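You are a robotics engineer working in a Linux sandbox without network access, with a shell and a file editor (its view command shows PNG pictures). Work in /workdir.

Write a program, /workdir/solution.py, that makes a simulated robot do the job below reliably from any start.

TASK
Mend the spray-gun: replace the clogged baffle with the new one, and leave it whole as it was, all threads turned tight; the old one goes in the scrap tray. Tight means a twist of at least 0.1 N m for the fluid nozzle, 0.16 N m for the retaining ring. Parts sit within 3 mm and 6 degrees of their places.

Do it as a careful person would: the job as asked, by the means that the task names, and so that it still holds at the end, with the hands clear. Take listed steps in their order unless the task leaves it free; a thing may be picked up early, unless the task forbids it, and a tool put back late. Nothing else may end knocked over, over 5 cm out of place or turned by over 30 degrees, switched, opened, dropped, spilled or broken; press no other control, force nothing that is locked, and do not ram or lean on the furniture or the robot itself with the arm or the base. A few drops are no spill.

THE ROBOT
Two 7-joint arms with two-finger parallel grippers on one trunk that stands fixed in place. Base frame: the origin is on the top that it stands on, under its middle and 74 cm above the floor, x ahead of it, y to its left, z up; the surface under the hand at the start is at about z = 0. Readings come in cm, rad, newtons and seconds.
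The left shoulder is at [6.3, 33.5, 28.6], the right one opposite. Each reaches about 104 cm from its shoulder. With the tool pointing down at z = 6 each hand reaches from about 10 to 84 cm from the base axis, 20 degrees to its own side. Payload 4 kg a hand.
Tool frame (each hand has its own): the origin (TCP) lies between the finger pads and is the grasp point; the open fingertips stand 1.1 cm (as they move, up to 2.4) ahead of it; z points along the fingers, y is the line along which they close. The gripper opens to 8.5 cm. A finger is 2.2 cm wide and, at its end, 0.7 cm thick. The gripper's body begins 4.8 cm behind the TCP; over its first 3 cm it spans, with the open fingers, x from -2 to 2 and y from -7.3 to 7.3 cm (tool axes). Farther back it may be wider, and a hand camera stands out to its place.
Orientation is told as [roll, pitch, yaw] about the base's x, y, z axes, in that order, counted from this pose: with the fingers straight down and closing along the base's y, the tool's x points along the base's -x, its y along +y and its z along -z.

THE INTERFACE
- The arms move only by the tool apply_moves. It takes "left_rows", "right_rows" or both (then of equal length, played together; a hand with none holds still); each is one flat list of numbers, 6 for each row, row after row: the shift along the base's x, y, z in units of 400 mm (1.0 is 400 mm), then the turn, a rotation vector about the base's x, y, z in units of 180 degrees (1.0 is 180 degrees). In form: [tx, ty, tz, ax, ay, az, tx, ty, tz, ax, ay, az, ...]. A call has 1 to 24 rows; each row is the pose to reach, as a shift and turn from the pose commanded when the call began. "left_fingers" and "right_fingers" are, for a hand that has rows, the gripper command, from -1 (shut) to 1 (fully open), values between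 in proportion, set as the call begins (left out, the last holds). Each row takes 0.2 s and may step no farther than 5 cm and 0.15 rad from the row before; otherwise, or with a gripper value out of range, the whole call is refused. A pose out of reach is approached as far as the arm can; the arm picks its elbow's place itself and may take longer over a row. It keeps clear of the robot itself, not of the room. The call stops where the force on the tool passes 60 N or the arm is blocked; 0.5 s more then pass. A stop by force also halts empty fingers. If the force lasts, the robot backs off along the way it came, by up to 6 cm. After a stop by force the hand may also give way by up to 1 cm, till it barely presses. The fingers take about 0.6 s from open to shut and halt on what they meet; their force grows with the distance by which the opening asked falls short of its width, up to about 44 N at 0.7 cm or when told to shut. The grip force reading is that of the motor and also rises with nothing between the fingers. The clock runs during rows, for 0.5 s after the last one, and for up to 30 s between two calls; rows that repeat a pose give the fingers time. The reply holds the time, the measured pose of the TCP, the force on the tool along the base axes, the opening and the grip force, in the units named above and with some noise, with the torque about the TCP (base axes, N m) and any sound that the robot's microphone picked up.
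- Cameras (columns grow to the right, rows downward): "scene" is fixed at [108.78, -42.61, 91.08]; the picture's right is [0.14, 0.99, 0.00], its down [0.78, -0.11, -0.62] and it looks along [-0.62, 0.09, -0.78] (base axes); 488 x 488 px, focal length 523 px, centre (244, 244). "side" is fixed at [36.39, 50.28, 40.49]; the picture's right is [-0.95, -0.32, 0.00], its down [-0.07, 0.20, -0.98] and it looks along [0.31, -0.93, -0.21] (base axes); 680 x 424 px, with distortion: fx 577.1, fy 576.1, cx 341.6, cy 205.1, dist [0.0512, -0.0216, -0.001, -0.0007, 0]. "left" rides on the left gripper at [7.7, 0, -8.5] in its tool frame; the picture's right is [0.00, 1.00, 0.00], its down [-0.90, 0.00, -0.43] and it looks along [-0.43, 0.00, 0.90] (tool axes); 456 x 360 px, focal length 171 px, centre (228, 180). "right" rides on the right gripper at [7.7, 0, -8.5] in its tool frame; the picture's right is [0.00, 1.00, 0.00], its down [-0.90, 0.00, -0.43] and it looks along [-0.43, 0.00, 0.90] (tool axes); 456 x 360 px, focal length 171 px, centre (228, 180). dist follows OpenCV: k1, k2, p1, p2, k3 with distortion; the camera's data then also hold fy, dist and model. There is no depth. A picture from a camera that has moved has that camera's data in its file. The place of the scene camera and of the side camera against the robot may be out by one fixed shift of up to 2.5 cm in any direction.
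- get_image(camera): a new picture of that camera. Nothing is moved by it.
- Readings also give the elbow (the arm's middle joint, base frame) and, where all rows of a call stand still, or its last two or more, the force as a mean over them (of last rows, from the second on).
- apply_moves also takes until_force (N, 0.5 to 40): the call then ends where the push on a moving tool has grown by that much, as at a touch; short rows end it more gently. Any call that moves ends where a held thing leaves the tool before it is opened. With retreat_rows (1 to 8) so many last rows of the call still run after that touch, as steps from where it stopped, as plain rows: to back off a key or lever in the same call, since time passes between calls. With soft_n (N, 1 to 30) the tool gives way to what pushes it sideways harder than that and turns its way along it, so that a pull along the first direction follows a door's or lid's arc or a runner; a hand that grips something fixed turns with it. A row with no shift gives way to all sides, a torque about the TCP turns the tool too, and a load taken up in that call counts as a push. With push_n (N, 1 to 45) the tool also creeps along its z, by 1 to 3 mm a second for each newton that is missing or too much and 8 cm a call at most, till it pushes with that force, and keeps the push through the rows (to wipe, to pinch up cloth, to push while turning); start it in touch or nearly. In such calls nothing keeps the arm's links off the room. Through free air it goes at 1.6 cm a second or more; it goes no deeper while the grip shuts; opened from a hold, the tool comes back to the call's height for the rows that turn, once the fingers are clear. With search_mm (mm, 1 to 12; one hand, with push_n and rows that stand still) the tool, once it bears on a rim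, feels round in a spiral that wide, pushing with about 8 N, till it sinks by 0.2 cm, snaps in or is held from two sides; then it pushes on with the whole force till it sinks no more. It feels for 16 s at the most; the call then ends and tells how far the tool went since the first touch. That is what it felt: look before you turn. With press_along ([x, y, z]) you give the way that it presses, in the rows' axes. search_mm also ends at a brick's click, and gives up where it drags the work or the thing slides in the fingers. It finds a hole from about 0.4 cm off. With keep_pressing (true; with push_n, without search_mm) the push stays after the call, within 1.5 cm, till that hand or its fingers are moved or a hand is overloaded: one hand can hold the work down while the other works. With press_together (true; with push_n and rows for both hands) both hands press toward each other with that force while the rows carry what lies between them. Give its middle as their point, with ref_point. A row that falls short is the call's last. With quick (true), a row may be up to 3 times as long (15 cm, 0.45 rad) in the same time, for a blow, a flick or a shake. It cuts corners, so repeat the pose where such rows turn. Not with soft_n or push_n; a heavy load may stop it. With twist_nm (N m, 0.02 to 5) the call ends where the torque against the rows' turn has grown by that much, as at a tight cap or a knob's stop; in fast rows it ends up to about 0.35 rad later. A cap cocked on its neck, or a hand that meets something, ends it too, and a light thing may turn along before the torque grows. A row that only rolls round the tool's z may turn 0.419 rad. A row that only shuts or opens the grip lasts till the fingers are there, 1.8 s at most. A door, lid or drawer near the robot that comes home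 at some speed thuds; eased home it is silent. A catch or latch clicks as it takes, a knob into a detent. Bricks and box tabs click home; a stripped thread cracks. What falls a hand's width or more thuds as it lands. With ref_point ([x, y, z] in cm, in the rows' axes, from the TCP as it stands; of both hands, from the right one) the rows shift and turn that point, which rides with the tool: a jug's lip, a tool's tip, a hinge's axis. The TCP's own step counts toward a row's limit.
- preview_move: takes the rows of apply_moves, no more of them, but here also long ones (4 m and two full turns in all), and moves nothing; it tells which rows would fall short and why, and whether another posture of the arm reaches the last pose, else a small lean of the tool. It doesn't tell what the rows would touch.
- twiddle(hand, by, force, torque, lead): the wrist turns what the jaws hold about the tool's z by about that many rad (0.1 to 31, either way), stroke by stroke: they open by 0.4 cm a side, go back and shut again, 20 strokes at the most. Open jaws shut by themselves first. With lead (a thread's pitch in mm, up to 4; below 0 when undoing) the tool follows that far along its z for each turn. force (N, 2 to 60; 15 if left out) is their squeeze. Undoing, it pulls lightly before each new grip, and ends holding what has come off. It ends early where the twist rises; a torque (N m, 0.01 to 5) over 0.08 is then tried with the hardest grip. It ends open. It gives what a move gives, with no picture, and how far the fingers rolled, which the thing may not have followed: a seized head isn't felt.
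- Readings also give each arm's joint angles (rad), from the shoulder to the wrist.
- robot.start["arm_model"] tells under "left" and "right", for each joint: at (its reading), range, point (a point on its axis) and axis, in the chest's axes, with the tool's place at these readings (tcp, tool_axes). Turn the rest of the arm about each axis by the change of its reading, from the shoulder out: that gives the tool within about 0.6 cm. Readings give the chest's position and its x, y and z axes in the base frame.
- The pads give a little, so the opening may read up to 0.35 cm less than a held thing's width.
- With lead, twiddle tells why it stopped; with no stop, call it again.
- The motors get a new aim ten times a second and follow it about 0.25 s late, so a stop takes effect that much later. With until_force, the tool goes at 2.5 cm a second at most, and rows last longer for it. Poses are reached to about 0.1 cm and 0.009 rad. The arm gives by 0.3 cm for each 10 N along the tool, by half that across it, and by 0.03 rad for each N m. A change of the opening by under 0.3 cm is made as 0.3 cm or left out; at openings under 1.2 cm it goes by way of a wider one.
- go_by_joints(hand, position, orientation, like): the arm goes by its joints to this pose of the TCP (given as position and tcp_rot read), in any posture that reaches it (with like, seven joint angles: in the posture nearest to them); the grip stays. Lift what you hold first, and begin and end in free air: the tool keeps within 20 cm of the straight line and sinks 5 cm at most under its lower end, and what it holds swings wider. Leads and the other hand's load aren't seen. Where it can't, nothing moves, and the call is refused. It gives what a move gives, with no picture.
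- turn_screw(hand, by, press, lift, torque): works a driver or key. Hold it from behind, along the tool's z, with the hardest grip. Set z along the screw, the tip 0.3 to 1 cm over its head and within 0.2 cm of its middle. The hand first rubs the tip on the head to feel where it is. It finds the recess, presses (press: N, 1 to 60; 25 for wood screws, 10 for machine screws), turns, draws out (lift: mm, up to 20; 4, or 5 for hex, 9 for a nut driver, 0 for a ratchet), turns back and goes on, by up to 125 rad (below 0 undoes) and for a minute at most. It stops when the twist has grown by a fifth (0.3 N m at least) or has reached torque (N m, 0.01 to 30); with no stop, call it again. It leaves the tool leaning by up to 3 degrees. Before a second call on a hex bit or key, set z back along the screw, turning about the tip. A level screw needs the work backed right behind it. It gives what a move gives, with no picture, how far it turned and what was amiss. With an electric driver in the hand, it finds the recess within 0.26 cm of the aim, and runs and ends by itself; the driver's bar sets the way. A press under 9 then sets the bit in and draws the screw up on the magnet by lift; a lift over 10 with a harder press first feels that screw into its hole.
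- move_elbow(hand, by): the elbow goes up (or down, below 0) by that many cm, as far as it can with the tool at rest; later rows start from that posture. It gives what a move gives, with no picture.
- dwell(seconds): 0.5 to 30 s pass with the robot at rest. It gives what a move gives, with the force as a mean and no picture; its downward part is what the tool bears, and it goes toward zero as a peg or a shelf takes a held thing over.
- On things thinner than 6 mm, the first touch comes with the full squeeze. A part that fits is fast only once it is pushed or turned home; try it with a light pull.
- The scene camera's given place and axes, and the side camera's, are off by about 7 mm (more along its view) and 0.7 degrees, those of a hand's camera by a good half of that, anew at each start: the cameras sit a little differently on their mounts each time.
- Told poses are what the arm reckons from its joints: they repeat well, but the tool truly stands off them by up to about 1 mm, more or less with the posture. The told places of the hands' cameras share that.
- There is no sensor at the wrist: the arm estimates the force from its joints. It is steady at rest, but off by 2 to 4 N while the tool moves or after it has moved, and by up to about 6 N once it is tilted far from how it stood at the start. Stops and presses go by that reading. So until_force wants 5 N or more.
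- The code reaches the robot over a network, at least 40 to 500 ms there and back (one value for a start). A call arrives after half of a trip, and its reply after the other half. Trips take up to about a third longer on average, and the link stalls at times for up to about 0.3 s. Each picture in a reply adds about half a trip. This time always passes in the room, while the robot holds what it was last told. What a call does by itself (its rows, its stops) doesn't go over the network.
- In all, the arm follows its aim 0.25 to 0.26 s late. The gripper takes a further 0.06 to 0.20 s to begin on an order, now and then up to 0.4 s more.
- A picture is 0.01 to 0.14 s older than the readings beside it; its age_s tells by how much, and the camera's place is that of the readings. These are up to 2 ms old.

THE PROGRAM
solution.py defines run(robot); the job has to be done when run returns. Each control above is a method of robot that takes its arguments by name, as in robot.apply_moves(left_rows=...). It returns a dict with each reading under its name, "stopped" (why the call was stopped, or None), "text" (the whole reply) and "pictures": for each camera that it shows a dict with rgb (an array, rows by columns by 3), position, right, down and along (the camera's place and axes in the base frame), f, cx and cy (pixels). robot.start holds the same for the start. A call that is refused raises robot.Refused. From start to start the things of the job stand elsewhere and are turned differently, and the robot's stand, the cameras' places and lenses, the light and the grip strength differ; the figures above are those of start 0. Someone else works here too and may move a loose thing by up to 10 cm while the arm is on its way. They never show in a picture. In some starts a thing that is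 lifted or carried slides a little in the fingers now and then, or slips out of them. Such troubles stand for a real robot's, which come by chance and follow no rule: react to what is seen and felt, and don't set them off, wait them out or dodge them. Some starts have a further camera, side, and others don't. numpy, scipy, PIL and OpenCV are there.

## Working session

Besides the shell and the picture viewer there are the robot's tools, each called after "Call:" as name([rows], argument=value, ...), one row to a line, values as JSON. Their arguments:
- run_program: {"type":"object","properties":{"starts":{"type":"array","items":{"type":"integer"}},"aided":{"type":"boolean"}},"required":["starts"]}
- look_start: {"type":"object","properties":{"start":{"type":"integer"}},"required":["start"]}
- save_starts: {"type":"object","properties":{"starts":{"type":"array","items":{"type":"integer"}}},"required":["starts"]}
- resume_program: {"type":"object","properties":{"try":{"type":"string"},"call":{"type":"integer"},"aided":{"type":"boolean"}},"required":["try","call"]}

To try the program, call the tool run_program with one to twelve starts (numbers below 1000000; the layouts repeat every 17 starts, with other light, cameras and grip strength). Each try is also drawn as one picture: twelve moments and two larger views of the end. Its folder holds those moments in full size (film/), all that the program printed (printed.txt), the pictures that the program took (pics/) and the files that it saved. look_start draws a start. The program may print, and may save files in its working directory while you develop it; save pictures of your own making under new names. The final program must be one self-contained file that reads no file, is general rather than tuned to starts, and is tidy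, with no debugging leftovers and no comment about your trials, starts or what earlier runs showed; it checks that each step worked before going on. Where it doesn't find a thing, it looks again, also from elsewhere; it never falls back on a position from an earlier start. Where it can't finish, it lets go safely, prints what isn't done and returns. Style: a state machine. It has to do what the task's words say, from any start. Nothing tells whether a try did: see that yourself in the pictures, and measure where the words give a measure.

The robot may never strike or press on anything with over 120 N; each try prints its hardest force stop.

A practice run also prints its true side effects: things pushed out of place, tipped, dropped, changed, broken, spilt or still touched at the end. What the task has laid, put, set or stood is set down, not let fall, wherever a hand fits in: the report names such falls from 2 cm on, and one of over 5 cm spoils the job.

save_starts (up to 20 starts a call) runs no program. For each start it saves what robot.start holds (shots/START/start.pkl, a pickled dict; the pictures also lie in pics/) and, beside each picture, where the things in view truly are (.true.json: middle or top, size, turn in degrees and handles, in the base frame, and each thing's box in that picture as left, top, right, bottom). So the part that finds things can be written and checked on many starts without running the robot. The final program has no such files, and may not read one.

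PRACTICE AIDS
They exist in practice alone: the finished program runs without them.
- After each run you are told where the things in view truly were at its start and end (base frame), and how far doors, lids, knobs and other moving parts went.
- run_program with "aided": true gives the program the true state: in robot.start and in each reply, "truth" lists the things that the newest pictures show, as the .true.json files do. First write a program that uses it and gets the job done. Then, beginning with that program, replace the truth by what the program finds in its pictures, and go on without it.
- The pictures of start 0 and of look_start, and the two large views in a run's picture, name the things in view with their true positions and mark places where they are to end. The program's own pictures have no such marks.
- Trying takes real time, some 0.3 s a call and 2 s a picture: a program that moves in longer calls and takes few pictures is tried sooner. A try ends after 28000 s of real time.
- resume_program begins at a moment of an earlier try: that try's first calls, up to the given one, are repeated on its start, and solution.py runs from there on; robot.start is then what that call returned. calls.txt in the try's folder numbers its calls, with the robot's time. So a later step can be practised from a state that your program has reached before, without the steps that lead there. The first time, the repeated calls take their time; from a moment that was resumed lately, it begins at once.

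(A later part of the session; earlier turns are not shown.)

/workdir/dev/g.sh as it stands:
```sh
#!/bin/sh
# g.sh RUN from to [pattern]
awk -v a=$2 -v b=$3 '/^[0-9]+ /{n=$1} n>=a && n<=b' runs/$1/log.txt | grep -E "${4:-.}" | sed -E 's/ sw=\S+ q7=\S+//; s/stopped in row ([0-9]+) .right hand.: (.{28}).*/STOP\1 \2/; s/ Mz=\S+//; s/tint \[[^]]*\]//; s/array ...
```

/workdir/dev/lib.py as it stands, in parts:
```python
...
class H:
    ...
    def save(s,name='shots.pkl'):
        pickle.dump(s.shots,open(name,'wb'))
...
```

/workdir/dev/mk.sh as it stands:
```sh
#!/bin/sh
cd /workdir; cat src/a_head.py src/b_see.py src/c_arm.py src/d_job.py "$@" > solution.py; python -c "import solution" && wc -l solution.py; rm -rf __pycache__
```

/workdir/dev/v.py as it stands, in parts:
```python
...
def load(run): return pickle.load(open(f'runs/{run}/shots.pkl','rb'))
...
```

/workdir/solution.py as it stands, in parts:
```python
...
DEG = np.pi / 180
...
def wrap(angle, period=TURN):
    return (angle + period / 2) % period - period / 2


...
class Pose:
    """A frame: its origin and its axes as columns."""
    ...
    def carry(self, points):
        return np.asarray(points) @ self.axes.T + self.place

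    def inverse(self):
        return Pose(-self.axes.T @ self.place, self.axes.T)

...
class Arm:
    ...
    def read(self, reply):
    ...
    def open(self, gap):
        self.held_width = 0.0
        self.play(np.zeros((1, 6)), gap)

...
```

```bash
cd /workdir && dev/g.sh 028_start70 130 203 "==|NOTICE|HOLD|SIGHT|H fluid|set_down|grip/close" | awk '!/H noz/ || c++%3==0' | cut -c1-150
```

```text
 NOTICE scrap tray True (([68.22, -57.33, 2.45]), ([0., 0., 1.])) true [67.9, -57.3, 2.5] yaw 135.0 tilt 0 3s
 NOTICE noz True (([64.46, -44.53, 2.05]), ([0.94, -0.33, 0. ])) true [64.3, -44.5, 2.0] yaw 73.0 tilt 90 12s
== EXAMINE noz
 NOTICE noz True (([64.44, -44.41, 2.05]), ([0.95, -0.31, 0. ])) true [64.3, -44.5, 2.0] yaw 73.0 tilt 90 2s
== GRIP noz
 SIGHT noz True score 0.96 [64.47 -44.42 2.06] yaw -17.8 tilt 90 true [64.3, -44.5, 2.0] yaw 73.0 tilt 90
 SIGHT noz True score 1.14 [64.45 -44.45 2.07] yaw -17.2 tilt 90 true [64.3, -44.5, 2.0] yaw 73.0 tilt 90
140 [grip/close] d=[0. 0. 0.] 0 p=[64.67, -44.51, 3.96] e=[-0.1 -0.1 162.3] F=[-0.1, -0.2, 2.6] gap=1.92
141 [grip/close] d=[0. 0. 0.] 0 p=[64.67, -44.5, 3.96] e=[-0.1 -0.1 162.3] F=[-0.1, -0.1, 2.7] gap=1.92
== LIFT noz
 H noz [0.37 0.05 -1.92] tilt 90 yaw -92 70.0 at [64.3, -44.4] [2.8, 5.4]
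== PARK noz
 H noz [0.36 -0.05 -1.92] tilt 89 yaw -91 164.0 at [53.4, -19.0] [12.8, 15.3]
 HOLD mid [0.25 -0. -1.81] lean -90 yaw 180.0 score 1.41
147 [park/set_down/descend] d=[-0. 0.03 -10.87] -0 p=[53.5, -18.68, 5.09] e=[-0.1 0.1 -104.5] F=[1.0, -0.1, 0.6] gap=1.92
148 [park/set_down/touch] d=[0. 0.01 -2.01] -0 p=[53.55, -18.67, 3.96] e=[0. 0.1 -104.5] F=[-0.4, -0.7, 1.7] gap=1.92 STOP8 the force on the tool chan
149 [park/set_down/let_go/open] d=[0. 0. 0.] 0 p=[53.55, -18.67, 3.95] e=[0. 0.1 -104.5] F=[0.1, -0.7, 0.9] gap=3.23
== SEARCH noz
 NOTICE scrap tray True (([68.26, -57.3 , 2.45]), ([0., 0., 1.])) true [67.9, -57.3, 2.5] yaw 135.0 tilt 0 5s
 NOTICE noz True (([53.4 , -19.06, 2.05]), ([0.33, 0.94, 0. ])) true [53.4, -19.0, 2.0] yaw 164.0 tilt 90 12s
== EXAMINE noz
 NOTICE noz True (([53.45, -18.85, 2.06]), ([0.25, 0.97, 0. ])) true [53.4, -19.0, 2.0] yaw 164.0 tilt 90 2s
== GRIP noz
 SIGHT noz True score 1.28 [53.47 -18.79 2.07] yaw 75.6 tilt 90 true [53.4, -19.0, 2.0] yaw 164.0 tilt 90
 SIGHT noz True score 1.14 [53.44 -18.84 2.06] yaw 75.1 tilt 90 true [53.4, -19.0, 2.0] yaw 164.0 tilt 90
169 [grip/close] d=[0. 0. 0.] 0 p=[53.82, -17.41, 3.96] e=[-0.1 -42. -104.4] F=[0.7, 0.9, 0.6] gap=1.92
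170 [grip/close] d=[0. 0. 0.] 0 p=[53.81, -17.41, 3.96] e=[-0.1 -42. -104.4] F=[0.7, 0.9, 0.7] gap=1.92
== LIFT noz
== PARK noz
 H noz [0.01 -0.05 -2.51] tilt 48 yaw -112 144.0 at [53.8, -17.4] [18.6, 23.3]
 HOLD mid [-0.24 -0.01 -2.33] lean -48 yaw 179.9 score 0.93
178 [park/set_down/descend] d=[-0.01 -0.02 -10.92] 0 p=[53.43, -17.03, 5.82] e=[-0.1 47.9 90.2] F=[0.7, 0.4, -0.1] gap=1.92
 H noz [-0.04 0.04 -2.61] tilt 1 yaw -120 -30.0 at [53.4, -19.0] [2.0, 6.3]
179 [park/set_down/touch] d=[-0. 0.01 -1.99] 0 p=[53.37, -17.01, 4.99] e=[-0.1 47.9 90.2] F=[0.9, -0.8, 1.7] gap=1.92 STOP6 the force on the tool chan
180 [park/set_down/let_go/open] d=[0. 0. 0.] 0 p=[53.37, -17.01, 4.98] e=[-0.1 47.9 90.3] F=[1.3, -0.7, 0.7] gap=3.26
 NOTICE scrap tray True (([68.2 , -57.34, 2.45]), ([0., 0., 1.])) true [67.9, -57.3, 2.5] yaw 135.0 tilt 0 3s
 NOTICE noz True (([53.35, -18.99, 3.28]), ([0., 0., 1.])) true [53.4, -19.0, 3.3] yaw -30.0 tilt 0 8s
== EXAMINE noz
 NOTICE noz True (([53.4 , -18.92, 3.28]), ([0., 0., 1.])) true [53.4, -19.0, 3.3] yaw -30.0 tilt 0 1s
== GRIP noz
 SIGHT noz True score 1.15 [53.46 -18.91 3.28] yaw 29.9 tilt 0 true [53.4, -19.0, 3.3] yaw -30.0 tilt 0
 SIGHT noz True score 1.55 [53.37 -18.96 3.28] yaw 30.7 tilt 0 true [53.4, -19.0, 3.3] yaw -30.0 tilt 0
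201 [grip/close] d=[0. 0. 0.] 0 p=[53.34, -18.92, 5.74] e=[0.3 0.2 -119.2] F=[-1.0, -0.1, 0.7] gap=1.66
== LIFT noz
 H noz [0. -0.08 -2.46] tilt 1 yaw 89 -30.0 at [53.3, -18.9] [3.2, 7.5]
== REST noz
```

```bash
cd /workdir && for s in 62 63 64 65 67; do echo "--- $s"; cat runs/026_start$s/printed.txt | cut -c1-300; done; dev/mk.sh; python - <<'EOF'
import pickle,sys,numpy as np
sys.dont_write_bytecode=True
from solution import *
from PIL import Image
np.set_printoptions(suppress=True,precision=1,linewidth=200)
tiles=[]
for s in (62,63,64,65,67):
    sh=pickle.load(open(f'runs/026_start{s}/shots.pkl','rb'))
    n=[x for x in sh if 'notice' in x][-1]; N=n['notice'][-1]
    gun=Pose(*N['gun']); t=sh[-1]['truth']['fluid nozzle']
    blk=Pose(*N['world']['block'][:2])
    print(s,'nozzle in gun',gun.inverse().carry(t['centre']),t['yaw'],t['tilt'],'block',gun.inverse().carry(blk.place),round(wrap(blk.yaw-gun.yaw,np.pi/2)/DEG))
    best_=None
    for x in sh[-14:]:
        if 'camera' not in x: continue
        c=Pose(*x['camera']); l=c.inverse().carry(t['centre']); px=x['pic']['f']*l[:2]/l[2]+[x['pic']['cx'],x['pic']['cy']]
        if 50<px[0]<400 and 50<px[1]<290 and (best_ is None or l[2]<best_[0]): best_=(l[2],px,x)
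    d,px,x=best_; r=int(7*171/d)
    tiles.append(np.array(Image.fromarray(np.asarray(x['pic']['rgb'],np.uint8)).crop((px[0]-r,px[1]-r,px[0]+r,px[1]+r)).resize((300,300),Image.BICUBIC)))
Image.fromarray(np.hstack(tiles)).save('view/a.png')
EOF
```

```text
--- 62
Not done: the place of the fluid nozzle is out of reach. Left to do or to check: rest the fluid nozzle, rest the fluid nozzle, rest the fluid nozzle, rest the fluid nozzle.
fin0 sur4 | uns33 par48 | par64 | uns80 res103 | sea122 exa132 real 632
{'new baffl': ([74.0, -42.3, 1.7], -40.0, 0), 'fluid noz': ([43.2, -29.1, 3.0], 91.0, 148), 'clogged b': ([54.1, -37.1, 14.7], 135.0, 0)}
--- 63
Not done: the place of the fluid nozzle is out of reach. Left to do or to check: rest the fluid nozzle, rest the fluid nozzle, rest the fluid nozzle, rest the fluid nozzle.
fin0 sur4 | uns31 par46 | par62 | uns78 res101 | sea120 exa130 real 737
{'new baffl': ([70.5, -34.3, 1.7], 120.0, 0), 'fluid noz': ([42.6, -30.9, 3.4], 135.0, 78), 'clogged b': ([54.2, -37.1, 14.7], 135.0, 0)}
--- 64
Not done: the step GRIP keeps failing. Left to do or to check: rest the fluid nozzle, rest the fluid nozzle, rest the fluid nozzle, rest the fluid nozzle.
fin0 sur4 | uns33 par48 | par64 | uns80 res103 | sea122 exa132 real 718
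{'new baffl': ([56.1, -48.0, 1.7], -136.0, 0), 'fluid noz': ([44.2, -27.8, 2.2], -57.0, 77), 'clogged b': ([54.1, -37.1, 14.7], 135.0, 0)}
--- 65
Not done: the step GRIP keeps failing. Left to do or to check: rest the fluid nozzle.
fin0 sur4 | uns32 par47 | par63 | uns79 res102 | sea121 exa132 par144 sea152 exa166 par179 sea188 exa201 res212 | sea230 exa241 par253 sea260 exa273 par288 sea296 exa308 par322 sea330 exa343 par358 sea366 exa379 par394 sea402 exa415 par428 sea436 exa449 par463 sea471 exa485 par500 sea509 exa521 res5
{'new baffl': ([78.2, -51.2, 1.7], 108.0, 0), 'fluid noz': ([39.6, -40.5, 1.9], -170.0, 40), 'clogged b': ([57.7, -40.6, 14.7], 135.0, 0)}
--- 67
Not done: the step GRIP keeps failing. Left to do or to check: rest the fluid nozzle, rest the fluid nozzle, rest the fluid nozzle, rest the fluid nozzle.
fin0 sur4 | uns29 par44 | par60 | uns76 res99 | sea118 exa128 real 820
{'new baffl': ([72.9, -35.7, 1.7], 64.0, 0), 'fluid noz': ([43.5, -25.4, 2.0], -46.0, 90), 'clogged b': ([54.1, -37.1, 14.7], 135.0, 0)}
1369 solution.py
62 nozzle in gun [13.3  2.   1.8] 91.0 148 block [17.   3.5  0. ] 0
63 nozzle in gun [12.5  3.7  2.2] 135.0 78 block [17.   3.6  0. ] 1
64 nozzle in gun [13.6  0.3  1. ] -57.0 77 block [17.   3.3  0. ] 1
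65 nozzle in gun [12.9 12.7  0.7] -170.0 40 block [17.   3.5  0. ] 1
67 nozzle in gun [15.8 -0.7  0.8] -46.0 90 block [17.   3.6  0. ] 0
```

View /workdir/view/a.png

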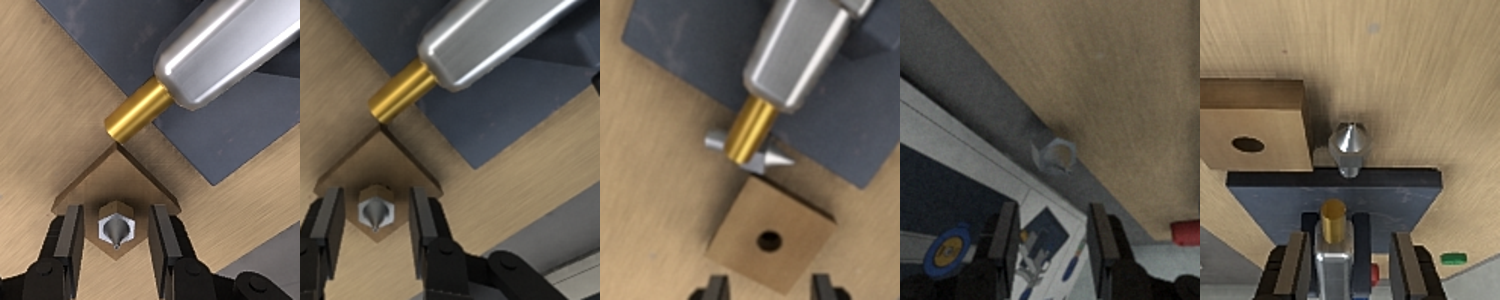

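```bash
cd /workdir && dev/mk.sh && awk 'length>120{print FILENAME": "FNR}' solution.py; python -m pyflakes solution.py 2>&1 | head; python - <<'EOF'
import ast,re,collections
s=open('/workdir/solution.py').read(); t=ast.parse(s)
words=collections.Counter(re.findall(r'[A-Za-z_]\w*',s))
names=set()
for n in ast.walk(t):
    if isinstance(n,(ast.FunctionDef,ast.ClassDef)): names.add(n.name)
    if isinstance(n,ast.Name) and isinstance(n.ctx,ast.Store): names.add(n.id)
    if isinstance(n,ast.Attribute) and isinstance(n.ctx,ast.Store): names.add(n.attr)
    if isinstance(n,ast.alias): names.add(n.asname or n.name)
print([n for n in names if words[n]<2])
print(re.findall(r'open\(.{0,20}|truth|pickle|print\(',s))
EOF
python dev/smoke.py | tail -1; python dev/smoke.py drop | tail -1; dev/mk.sh; cp solution.py good_029.py
```

```text
1369 solution.py
python3.13: No module named pyflakes
['unscrew', 'next_step', '__matmul__', 'examine', 'align', 'find_gun', 'search', 'inspect', 'lift']
['open(self, gap):', 'print(', 'open(max(arm.gap, self.pa', 'print(', 'open(max(self.arm.gap, se', 'open(cap.width + PLAY)', 'open(part.width + PLAY)', 'open(part.width + PLAY)']
Done: the new baffle is in, both threads are tight and the old baffle is in the tray.
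Done: the new baffle is in, both threads are tight and the old baffle is in the tray.
1369 solution.py
```

Call:
run_program(starts=[110,111,112,113,114,115,116,117,118,119])

```text
start 110: the program ran to its end; ended at 949 s after 378 calls; force stops 0; side effects: none; picture: runs/029_start110/film.png
truly, at the start (base frame, cm): new baffle middle [61.5, -31.4, 1.7], turned 113.0 degrees; air cap middle [54.1, -37.1, 16.8], turned 135.0 degrees; retaining ring middle [54.1, -37.1, 14.7], turned 135.0 degrees; gun scrap top [74.4, -50.3, 1.6], turned -115.0 degrees; clamped spray gun middle [51.2, -34.2, 7.7], turned 135.0 degrees
truly, at the end (base frame, cm): new baffle middle [53.9, -37.1, 14.7], turned 106.0 degrees; air cap middle [54.0, -37.2, 16.8], turned -46.0 degrees; retaining ring middle [54.0, -37.1, 14.7], turned 124.0 degrees; clogged baffle middle [74.6, -50.5, 2.1], turned 46.0 degrees; gun scrap top [74.4, -50.3, 1.6], turned -115.0 degrees; clamped spray gun middle [51.1, -34.2, 7.7], turned 135.0 degrees; spray gun work board middle [55.5, -33.6, 1.3], turned 135.0 degrees; scrap tray middle [74.4, -50.3, 2.5], turned -115.0 degrees; leaflet middle [38.6, -65.9, 13.3], turned 143.0 degrees
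Done: the new baffle is in, both threads are tight and the old baffle is in the tray.

start 111: the program ran to its end; ended at 697 s after 294 calls; force stops 0; side effects: none; picture: runs/029_start111/film.png
truly, at the start (base frame, cm): new baffle middle [59.5, -50.4, 1.7], turned 98.0 degrees; air cap middle [54.1, -37.1, 16.8], turned 135.0 degrees; retaining ring middle [54.1, -37.1, 14.7], turned 135.0 degrees; gun scrap top [67.9, -57.2, 1.6], turned 135.0 degrees
truly, at the end (base frame, cm): new baffle middle [54.2, -37.1, 14.7], turned 120.0 degrees; air cap middle [54.2, -37.1, 16.8], turned 135.0 degrees; retaining ring middle [54.2, -37.0, 14.7], turned 125.0 degrees; clogged baffle middle [68.1, -57.4, 2.1], turned 135.0 degrees; gun scrap top [67.9, -57.2, 1.6], turned 135.0 degrees; clamped spray gun middle [51.3, -34.1, 7.7], turned 135.0 degrees; spray gun work board middle [55.6, -33.5, 1.3], turned 135.0 degrees; leaflet middle [38.0, -61.0, 13.3], turned 141.0 degrees; scrap tray middle [67.9, -57.2, 2.5], turned 135.0 degrees
Done: the new baffle is in, both threads are tight and the old baffle is in the tray.

start 112: the program ran to its end; ended at 592 s after 292 calls; force stops 0; side effects: none; picture: runs/029_start112/film.png
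truly, at the start (base frame, cm): new baffle middle [58.8, -39.2, 1.7], turned 67.0 degrees; air cap middle [50.6, -33.6, 16.8], turned 135.0 degrees; retaining ring middle [50.6, -33.6, 14.7], turned 135.0 degrees; gun scrap top [71.6, -45.2, 1.6], turned -104.0 degrees; leaflet middle [38.0, -62.9, 13.3], turned 151.0 degrees; clamped spray gun middle [47.6, -30.7, 7.7], turned 135.0 degrees; spray gun work board middle [52.0, -30.1, 1.3], turned 135.0 degrees
truly, at the end (base frame, cm): new baffle middle [50.6, -33.6, 14.7], turned 163.0 degrees; air cap middle [50.7, -33.7, 16.8], turned 135.0 degrees; retaining ring middle [50.6, -33.6, 14.7], turned 119.0 degrees; clogged baffle middle [71.7, -45.4, 2.1], turned 76.0 degrees; gun scrap top [71.7, -45.2, 1.6], turned -104.0 degrees; clamped spray gun middle [47.7, -30.7, 7.7], turned 135.0 degrees; spray gun work board middle [52.0, -30.1, 1.3], turned 135.0 degrees; scrap tray middle [71.7, -45.2, 2.5], turned -104.0 degrees; leaflet middle [38.0, -62.9, 13.3], turned 151.0 degrees
Done: the new baffle is in, both threads are tight and the old baffle is in the tray.

start 113: the program ran to its end; ended at 604 s after 309 calls; force stops 0; side effects: none; picture: runs/029_start113/film.png
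truly, at the start (base frame, cm): new baffle middle [74.0, -42.3, 1.7], turned -40.0 degrees; air cap middle [54.1, -37.1, 16.8], turned 135.0 degrees; retaining ring middle [54.1, -37.1, 14.7], turned 135.0 degrees; gun scrap top [67.9, -57.2, 1.6], turned 135.0 degrees; leaflet middle [35.8, -60.2, 13.3], turned 145.0 degrees
truly, at the end (base frame, cm): new baffle middle [54.2, -37.1, 14.7], turned -89.0 degrees; air cap middle [54.3, -37.0, 16.8], turned 136.0 degrees; retaining ring middle [54.2, -37.0, 14.7], turned 123.0 degrees; clogged baffle middle [68.1, -57.3, 2.1], turned 135.0 degrees; gun scrap top [67.9, -57.2, 1.6], turned 135.0 degrees; clamped spray gun middle [51.3, -34.1, 7.7], turned 135.0 degrees; spray gun work board middle [55.6, -33.5, 1.3], turned 135.0 degrees; leaflet middle [35.8, -60.2, 13.3], turned 145.0 degrees; scrap tray middle [67.9, -57.2, 2.5], turned 135.0 degrees
Done: the new baffle is in, both threads are tight and the old baffle is in the tray.

start 114: the program ran to its end; ended at 706 s after 299 calls; force stops 0; side effects: none; picture: runs/029_start114/film.png
truly, at the start (base frame, cm): new baffle middle [70.5, -34.3, 1.7], turned 120.0 degrees; air cap middle [54.1, -37.1, 16.8], turned 135.0 degrees; retaining ring middle [54.1, -37.1, 14.7], turned 135.0 degrees; gun scrap top [62.0, -50.3, 1.6], turned 150.0 degrees; leaflet middle [34.7, -60.7, 13.3], turned 127.0 degrees; clamped spray gun middle [51.2, -34.2, 7.7], turned 135.0 degrees
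truly, at the end (base frame, cm): new baffle middle [54.0, -37.1, 14.7], turned 106.0 degrees; air cap middle [54.1, -37.1, 16.8], turned 135.0 degrees; retaining ring middle [54.1, -37.1, 14.7], turned 123.0 degrees; clogged baffle middle [62.0, -50.4, 2.1], turned 150.0 degrees; gun scrap top [62.0, -50.3, 1.6], turned 150.0 degrees; clamped spray gun middle [51.2, -34.2, 7.7], turned 135.0 degrees; spray gun work board middle [55.5, -33.6, 1.3], turned 135.0 degrees; scrap tray middle [62.0, -50.3, 2.5], turned 150.0 degrees; leaflet middle [34.7, -60.7, 13.3], turned 127.0 degrees
Done: the new baffle is in, both threads are tight and the old baffle is in the tray.

start 115: the program ran to its end; ended at 693 s after 317 calls; force stops 0; side effects: none; picture: runs/029_start115/film.png
truly, at the start (base frame, cm): new baffle middle [56.1, -48.0, 1.7], turned -136.0 degrees; air cap middle [54.1, -37.1, 16.8], turned 135.0 degrees; retaining ring middle [54.1, -37.1, 14.7], turned 135.0 degrees; gun scrap top [72.7, -48.1, 1.6], turned 151.0 degrees; leaflet middle [37.5, -57.7, 13.3], turned 141.0 degrees; clamped spray gun middle [51.2, -34.2, 7.7], turned 135.0 degrees
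truly, at the end (base frame, cm): new baffle middle [54.1, -37.1, 14.7], turned -54.0 degrees; air cap middle [54.1, -37.2, 16.8], turned 136.0 degrees; retaining ring middle [54.1, -37.1, 14.7], turned 124.0 degrees; clogged baffle middle [72.9, -48.2, 2.1], turned 150.0 degrees; gun scrap top [72.7, -48.1, 1.6], turned 151.0 degrees; clamped spray gun middle [51.2, -34.2, 7.7], turned 135.0 degrees; spray gun work board middle [55.5, -33.6, 1.3], turned 135.0 degrees; leaflet middle [37.5, -57.7, 13.3], turned 141.0 degrees; scrap tray middle [72.7, -48.1, 2.5], turned 151.0 degrees
Done: the new baffle is in, both threads are tight and the old baffle is in the tray.

start 116: the program ran to its end; ended at 703 s after 334 calls; force stops 0; side effects: none; picture: runs/029_start116/film.png
truly, at the start (base frame, cm): new baffle middle [78.2, -51.2, 1.7], turned 108.0 degrees; air cap middle [57.6, -40.6, 16.8], turned 135.0 degrees; retaining ring middle [57.6, -40.6, 14.7], turned 135.0 degrees; gun scrap top [67.3, -54.7, 1.6], turned -130.0 degrees; leaflet middle [37.2, -58.7, 13.3], turned 131.0 degrees; clamped spray gun middle [54.7, -37.7, 7.7], turned 135.0 degrees; spray gun work board middle [59.1, -37.1, 1.3], turned 135.0 degrees; scrap tray middle [67.3, -54.7, 2.5], turned -130.0 degrees
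truly, at the end (base frame, cm): new baffle middle [57.7, -40.7, 14.7], turned -165.0 degrees; air cap middle [57.7, -40.8, 16.8], turned 135.0 degrees; retaining ring middle [57.7, -40.7, 14.7], turned 125.0 degrees; clogged baffle middle [67.3, -55.1, 2.1], turned 45.0 degrees; gun scrap top [67.3, -54.7, 1.6], turned -130.0 degrees; clamped spray gun middle [54.8, -37.8, 7.7], turned 135.0 degrees; spray gun work board middle [59.1, -37.1, 1.3], turned 135.0 degrees; scrap tray middle [67.3, -54.7, 2.5], turned -130.0 degrees; leaflet middle [37.2, -58.7, 13.3], turned 131.0 degrees
Done: the new baffle is in, both threads are tight and the old baffle is in the tray.

start 117: the program ran to its end; ended at 797 s after 334 calls; force stops 0; side effects: none; picture: runs/029_start117/film.png
truly, at the start (base frame, cm): new baffle middle [64.9, -31.8, 1.7], turned 54.0 degrees; air cap middle [54.1, -37.1, 16.8], turned 135.0 degrees; retaining ring middle [54.1, -37.1, 14.7], turned 135.0 degrees; gun scrap top [72.1, -47.7, 1.6], turned -73.0 degrees; leaflet middle [32.3, -55.2, 13.3], turned 132.0 degrees; clamped spray gun middle [51.2, -34.2, 7.7], turned 135.0 degrees; spray gun work board middle [55.5, -33.6, 1.3], turned 135.0 degrees
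truly, at the end (base frame, cm): new baffle middle [54.1, -37.1, 14.7], turned 134.0 degrees; air cap middle [54.0, -37.2, 16.8], turned 136.0 degrees; retaining ring middle [54.1, -37.1, 14.7], turned 123.0 degrees; clogged baffle middle [72.2, -47.7, 2.1], turned 84.0 degrees; gun scrap top [72.1, -47.7, 1.6], turned -73.0 degrees; clamped spray gun middle [51.2, -34.2, 7.7], turned 135.0 degrees; spray gun work board middle [55.5, -33.6, 1.3], turned 135.0 degrees; leaflet middle [32.3, -55.2, 13.3], turned 132.0 degrees; scrap tray middle [72.1, -47.7, 2.5], turned -73.0 degrees
Done: the new baffle is in, both threads are tight and the old baffle is in the tray.

start 118: the program ran to its end; ended at 723 s after 315 calls; force stops 0; side effects: none; picture: runs/029_start118/film.png
truly, at the start (base frame, cm): new baffle middle [72.9, -35.7, 1.7], turned 64.0 degrees; air cap middle [54.1, -37.1, 16.8], turned 135.0 degrees; retaining ring middle [54.1, -37.1, 14.7], turned 135.0 degrees; gun scrap top [70.2, -53.0, 1.6], turned 46.0 degrees; leaflet middle [37.6, -61.6, 13.3], turned 125.0 degrees; clamped spray gun middle [51.2, -34.2, 7.7], turned 135.0 degrees; spray gun work board middle [55.5, -33.6, 1.3], turned 135.0 degrees
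truly, at the end (base frame, cm): new baffle middle [54.2, -37.1, 14.7], turned 46.0 degrees; air cap middle [54.2, -37.1, 16.8], turned 134.0 degrees; retaining ring middle [54.2, -37.1, 14.7], turned 123.0 degrees; clogged baffle middle [70.3, -53.2, 2.1], turned 62.0 degrees; gun scrap top [70.2, -52.9, 1.6], turned 46.0 degrees; clamped spray gun middle [51.3, -34.2, 7.7], turned 135.0 degrees; spray gun work board middle [55.5, -33.6, 1.3], turned 135.0 degrees; leaflet middle [37.6, -61.6, 13.3], turned 125.0 degrees; scrap tray middle [70.2, -52.9, 2.5], turned 46.0 degrees
Done: the new baffle is in, both threads are tight and the old baffle is in the tray.

start 119: the program ran to its end; ended at 626 s after 316 calls; force stops 0; side effects: none; picture: runs/029_start119/film.png
truly, at the start (base frame, cm): new baffle middle [66.9, -32.8, 1.7], turned -32.0 degrees; air cap middle [54.1, -37.1, 16.8], turned 135.0 degrees; retaining ring middle [54.1, -37.1, 14.7], turned 135.0 degrees; gun scrap top [70.3, -51.6, 1.6], turned 164.0 degrees; leaflet middle [41.6, -63.9, 13.3], turned 135.0 degrees; clamped spray gun middle [51.2, -34.2, 7.7], turned 135.0 degrees; spray gun work board middle [55.5, -33.6, 1.3], turned 135.0 degrees
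truly, at the end (base frame, cm): new baffle middle [54.2, -37.1, 14.7], turned -41.0 degrees; air cap middle [54.3, -37.1, 16.8], turned 134.0 degrees; retaining ring middle [54.2, -37.1, 14.7], turned 124.0 degrees; clogged baffle middle [70.5, -51.6, 2.1], turned 165.0 degrees; gun scrap top [70.3, -51.6, 1.6], turned 164.0 degrees; clamped spray gun middle [51.3, -34.2, 7.7], turned 135.0 degrees; spray gun work board middle [55.5, -33.6, 1.3], turned 135.0 degrees; scrap tray middle [70.3, -51.6, 2.5], turned 164.0 degrees; leaflet middle [41.6, -63.9, 13.3], turned 135.0 degrees
Done: the new baffle is in, both threads are tight and the old baffle is in the tray.
```

```bash
cd /workdir; cat dev/p.py; for s in 110 111 112 113 114 115 116 117 118 119; do echo $s pics $(grep -c get_image runs/029_start$s/calls.txt) elbow $(grep -c move_elbow runs/029_start$s/calls.txt) moves $(grep -c apply_moves runs/029_start$s/calls.txt); done; python dev/p.py 029_start110 029_start111 029_start112 029_start113 029_start114 029_start115 029_start116 029_start117 029_start118 029_start119
```

```text
import sys,glob,cv2,numpy as np,json
# contact sheet of the pictures round each search in clean runs
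ims=[]
for run in sys.argv[1:]:
    F=sorted(glob.glob(f'runs/{run}/pics/*_right.png')); z=[json.load(open(f[:-3]+'json'))['position'][2] for f in F]
    idx=[i for i in range(12,len(F)) if z[i]>38 and z[i-1]<38]
    print(run,len(F),idx)
    for i in idx:
        for j in (i-2,i-1,i+1,i+4,i+6):
            if j<len(F):
                im=cv2.resize(cv2.imread(F[j])[20:320,78:378],(250,250),interpolation=cv2.INTER_AREA); cv2.putText(im,f"{run[9:]} {F[j].split('/')[-1][:3]}",(3,14),0,.5,(0,255,255),1); ims.append(im)
            else: ims.append(ims[-1]*0)
if ims: cv2.imwrite('view/a.png',np.vstack([np.hstack(ims[j:j+5]) for j in range(0,len(ims),5)]))
110 pics 73 elbow 15 moves 290
111 pics 53 elbow 6 moves 235
112 pics 53 elbow 4 moves 235
113 pics 53 elbow 7 moves 249
114 pics 53 elbow 8 moves 238
115 pics 59 elbow 9 moves 249
116 pics 61 elbow 11 moves 262
117 pics 65 elbow 5 moves 264
118 pics 60 elbow 6 moves 249
119 pics 59 elbow 7 moves 250
029_start110 72 [41, 46, 54]
029_start111 52 []
029_start112 52 []
029_start113 52 []
029_start114 52 []
029_start115 58 [40]
029_start116 60 [31]
029_start117 64 [17, 35]
029_start118 59 [30]
029_start119 58 [29]
```

View /workdir/view/a.png

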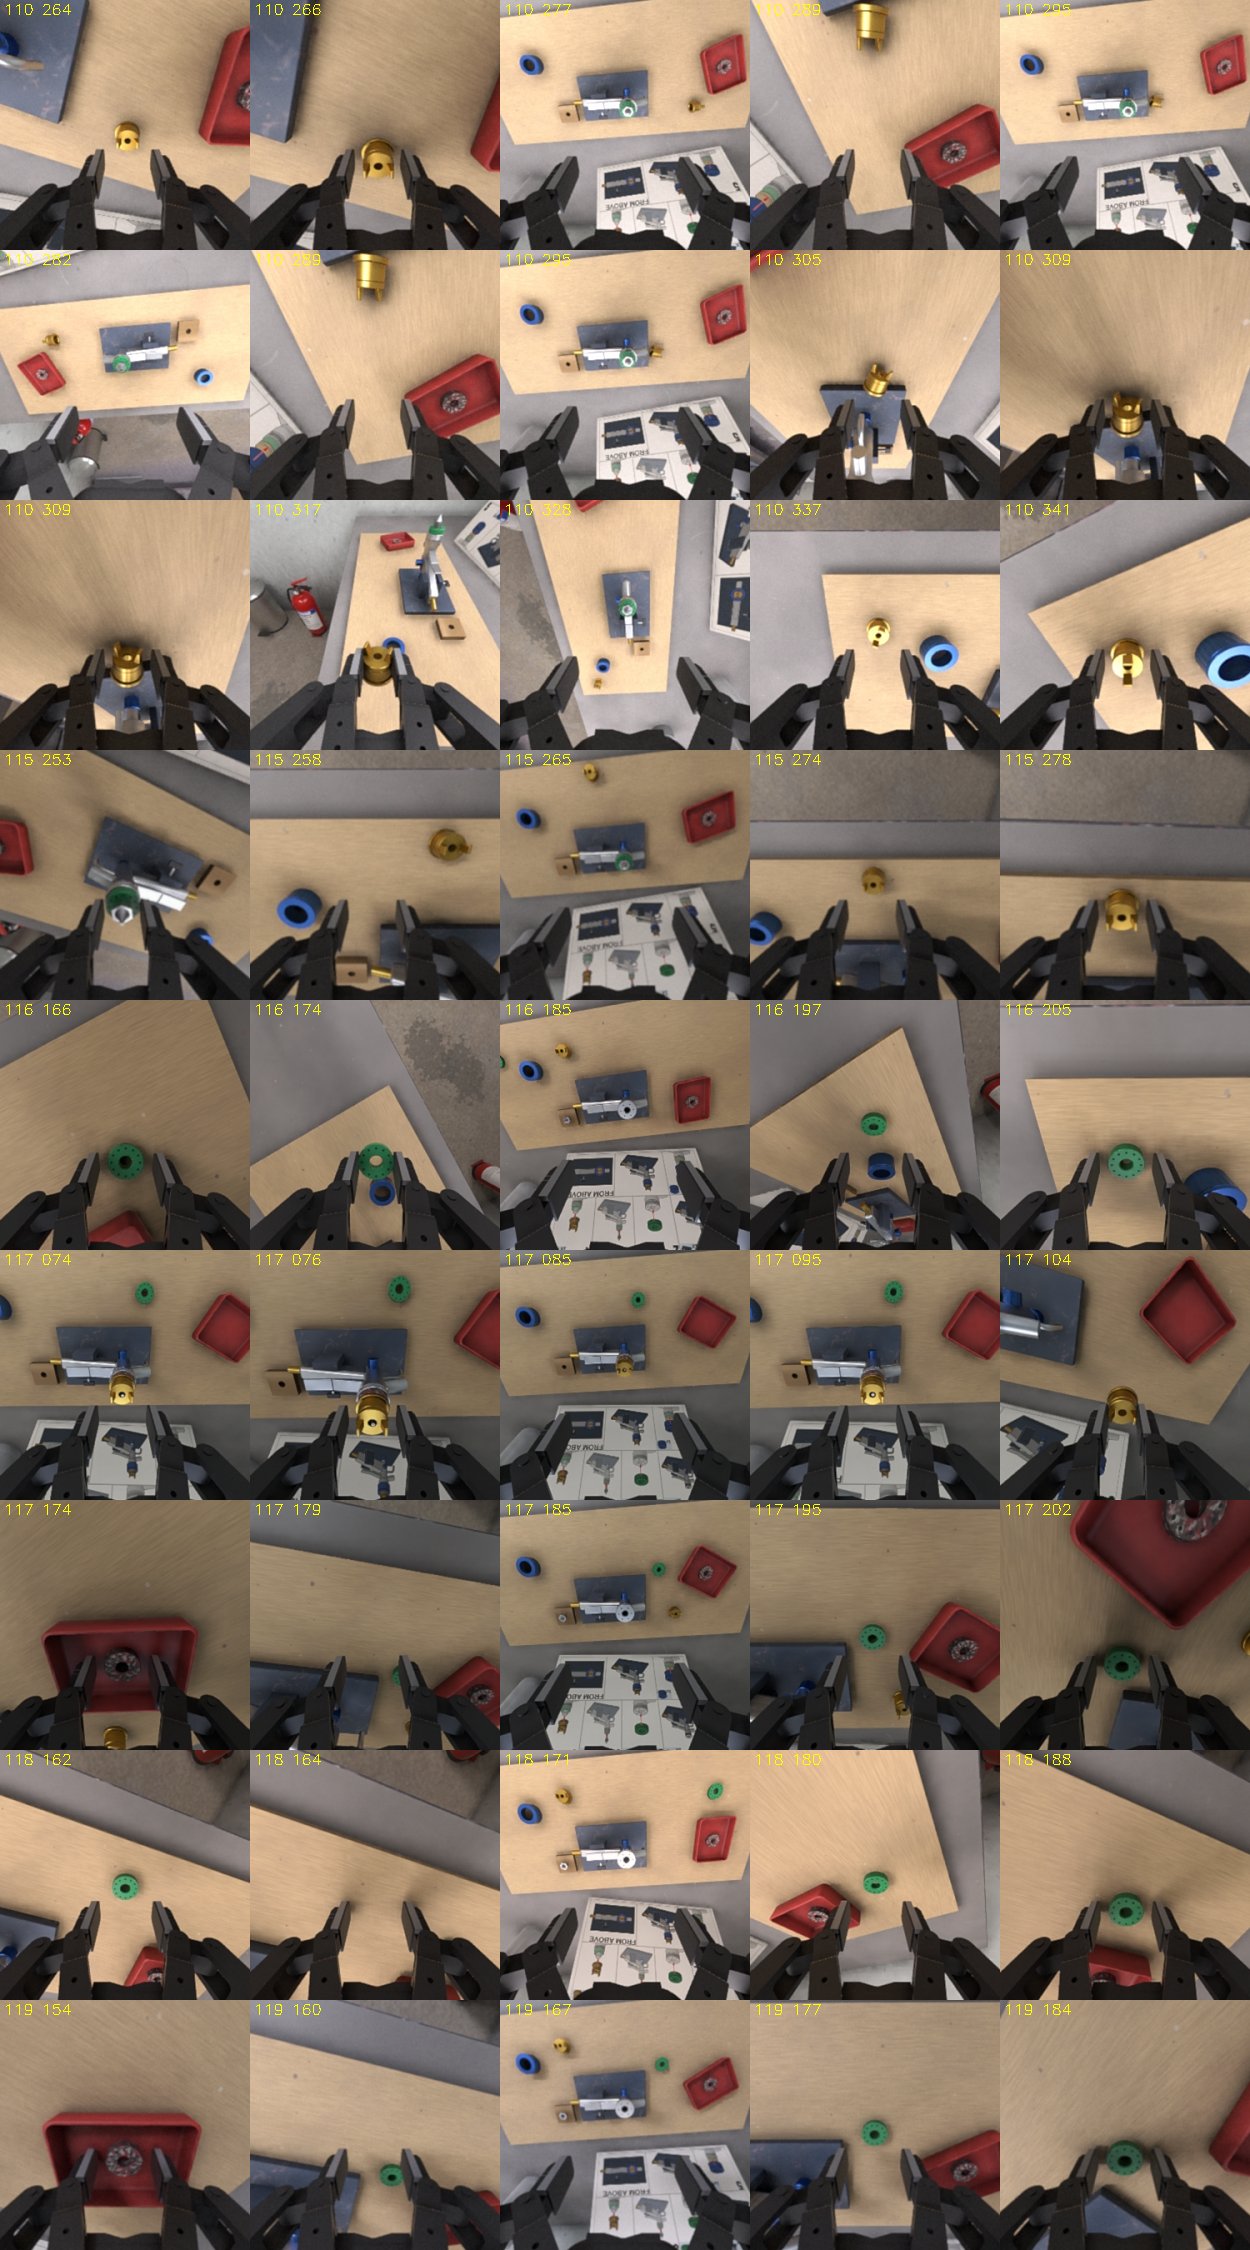

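View /workdir/runs/029_start112/film.png

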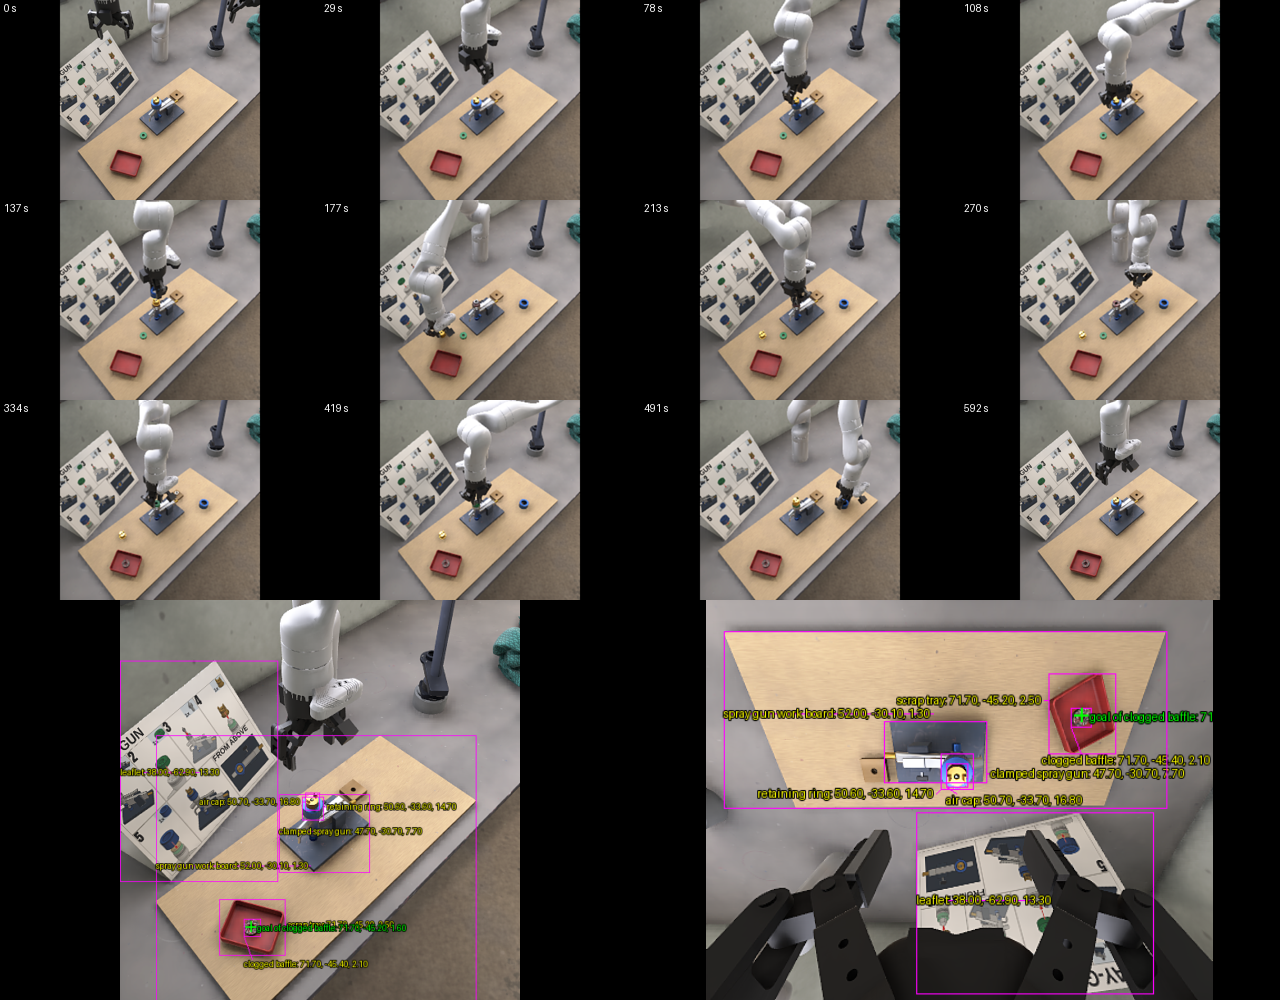

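```bash
cd /workdir && for r in runs/021_start{29,31,32,34,38,39,40,41,44,45} runs/023_* runs/024_* runs/025_*; do echo "$r: $(awk '/^== /{st=$2" "$3} /H new baffle/{for(i=1;i<=NF;i++) if($i=="at") h=$(i-1)} /MOVED new baffle/{ printf "%s[%s] ", $(NF-2), substr(st,1,9)} END{print " held-last", h}' $r/log.txt | tail -c 150)"; done
```

```text
runs/021_start29:  held-last 105.0
runs/021_start31: 79.0[TIGHTEN f] 62.0[TIGHTEN f]  held-last 105.0
runs/021_start32: 79.0[TIGHTEN f]  held-last 75.0
runs/021_start34: -10.0[TIGHTEN f]  held-last -15.0
runs/021_start38: -155.0[GRIP new] 105.0[MOUNT flu] 100.0[TIGHTEN f]  held-last 105.0
runs/021_start39: -28.0[TIGHTEN f] -20.0[TIGHTEN f]  held-last -15.0
runs/021_start40:  held-last 
runs/021_start41: -15.0[MOUNT flu]  held-last -15.0
runs/021_start44:  held-last 153.0
runs/021_start45:  held-last -60.0
runs/023_start102: -41.0[TIGHTEN f] -62.0[TIGHTEN f] -48.0[TIGHTEN f] -50.0[TIGHTEN f] -52.0[TIGHTEN f]  held-last -45.0
runs/023_start104: 16.0[MOUNT flu] 15.0[MOUNT flu]  held-last 15.0
runs/023_start105: -100.0[TIGHTEN f] -86.0[TIGHTEN f] -88.0[TIGHTEN f]  held-last -105.0
runs/023_start106: -111.0[TIGHTEN f] -164.0[TIGHTEN f] -155.0[TIGHTEN f] 176.0[TIGHTEN f]  held-last -75.0
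runs/024_start105: -100.0[TIGHTEN f] -104.0[TIGHTEN f]  held-last -105.0
runs/024_start106: -107.0[TIGHTEN f] -158.0[TIGHTEN f] -147.0[TIGHTEN f] -164.0[TIGHTEN f] -161.0[TIGHTEN f] -159.0[TIGHTEN f]  held-last -75.0
runs/024_start46: 119.0[GRIP new] 135.0[MOUNT flu]  held-last 135.0
runs/024_start47: TEN f] -100.0[TIGHTEN f] -103.0[TIGHTEN f] -105.0[TIGHTEN f] -108.0[TIGHTEN f] -111.0[TIGHTEN f] -115.0[TIGHTEN f] -117.0[TIGHTEN f]  held-last -59.0
runs/024_start48: 135.0[MOUNT flu] 135.0[MOUNT flu] 135.0[MOUNT flu] 116.0[TIGHTEN f]  held-last 135.0
runs/024_start49: 42.0[TIGHTEN f]  held-last 45.0
runs/024_start50:  held-last 45.0
runs/024_start51: -28.0[GRIP new] 75.0[MOUNT flu] 53.0[TIGHTEN f] 51.0[TIGHTEN f] 49.0[TIGHTEN f]  held-last 75.0
runs/025_start52:  held-last 165.0
runs/025_start53:  held-last 
runs/025_start54:  flu] -102.0[MOUNT flu] -101.0[MOUNT flu] -112.0[TIGHTEN f] -138.0[TIGHTEN f] -141.0[TIGHTEN f] -144.0[TIGHTEN f] -146.0[TIGHTEN f]  held-last -105.0
runs/025_start55: -156.0[GRIP new] -149.0[GRIP new] -150.0[GRIP new]  held-last 135.0
runs/025_start56:  held-last 
runs/025_start57: 128.0[TIGHTEN f] 130.0[TIGHTEN f]  held-last 134.0
runs/025_start58: 0.0[GRIP new] -2.0[PARK new] -13.0[TIGHTEN f]  held-last -15.0
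runs/025_start59:  held-last 
runs/025_start60:  held-last 165.0
runs/025_start61: 150.0[TIGHTEN f] 152.0[TIGHTEN f]  held-last 165.0
```

```bash
cd /workdir && sed -n 72,86p runs/029_start117/calls.txt; sed -n 264,277p runs/029_start110/calls.txt; cat start0/pics/000_scene.json | head -30; ls shots/0/pics; cat shots/0/pics/*scene*.true.json | head -c 2500
```

```text
72 225.6 s apply_moves
73 229.2 s apply_moves
74 229.6 s get_image
75 232.7 s apply_moves
76 233.0 s get_image
77 235.2 s apply_moves
78 237.7 s apply_moves
79 239.5 s apply_moves
80 241.4 s apply_moves
81 245.2 s apply_moves
82 245.6 s get_image
83 250.8 s apply_moves
84 253.1 s apply_moves
85 254.9 s apply_moves
86 255.3 s get_image
264 681.9 s get_image
265 685.0 s apply_moves
266 685.5 s get_image
267 686.9 s apply_moves
268 688.7 s apply_moves
269 690.8 s apply_moves
270 693.1 s apply_moves
271 695.0 s apply_moves
272 698.9 s apply_moves
273 702.8 s apply_moves
274 703.1 s get_image
275 708.7 s apply_moves
276 711.1 s apply_moves
277 712.6 s apply_moves
{"position": [108.78, -42.61, 91.08], "right": [0.1411, 0.99, 0.0], "down": [0.7751, -0.1105, -0.622], "along": [-0.6158, 0.0878, -0.783], "f": 523.0, "cx": 244.0, "cy": 244.0, "age_s": 0.098}000_left.json
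000_left.png
000_left.true.json
000_right.json
000_right.png
000_right.true.json
000_scene.json
000_scene.png
000_scene.true.json
000_side.json
000_side.png
000_side.true.json
{"time_s": 0.0, "things": [{"name": "new baffle", "centre": [66.9, -32.8, 1.7], "size": [3.2, 3.2, 1.0], "yaw": -32.0, "tilt": 0, "foot_top_z": [1.2, 2.2], "box": [266, 362, 284, 381]}, {"name": "air cap", "centre": [54.1, -37.1, 16.8], "size": [3.2, 3.2, 3.3], "yaw": 135.0, "tilt": 0, "foot_top_z": [15.2, 18.5], "box": [233, 259, 249, 279]}, {"name": "retaining ring", "centre": [54.1, -37.1, 14.7], "size": [4.4, 4.4, 2.6], "yaw": 135.0, "tilt": 0, "foot_top_z": [13.4, 16.0], "box": [229, 264, 254, 291]}, {"name": "gun scrap", "top": [70.3, -51.6, 1.6], "size": [10.4, 7.9], "yaw": 164.0}]}
```

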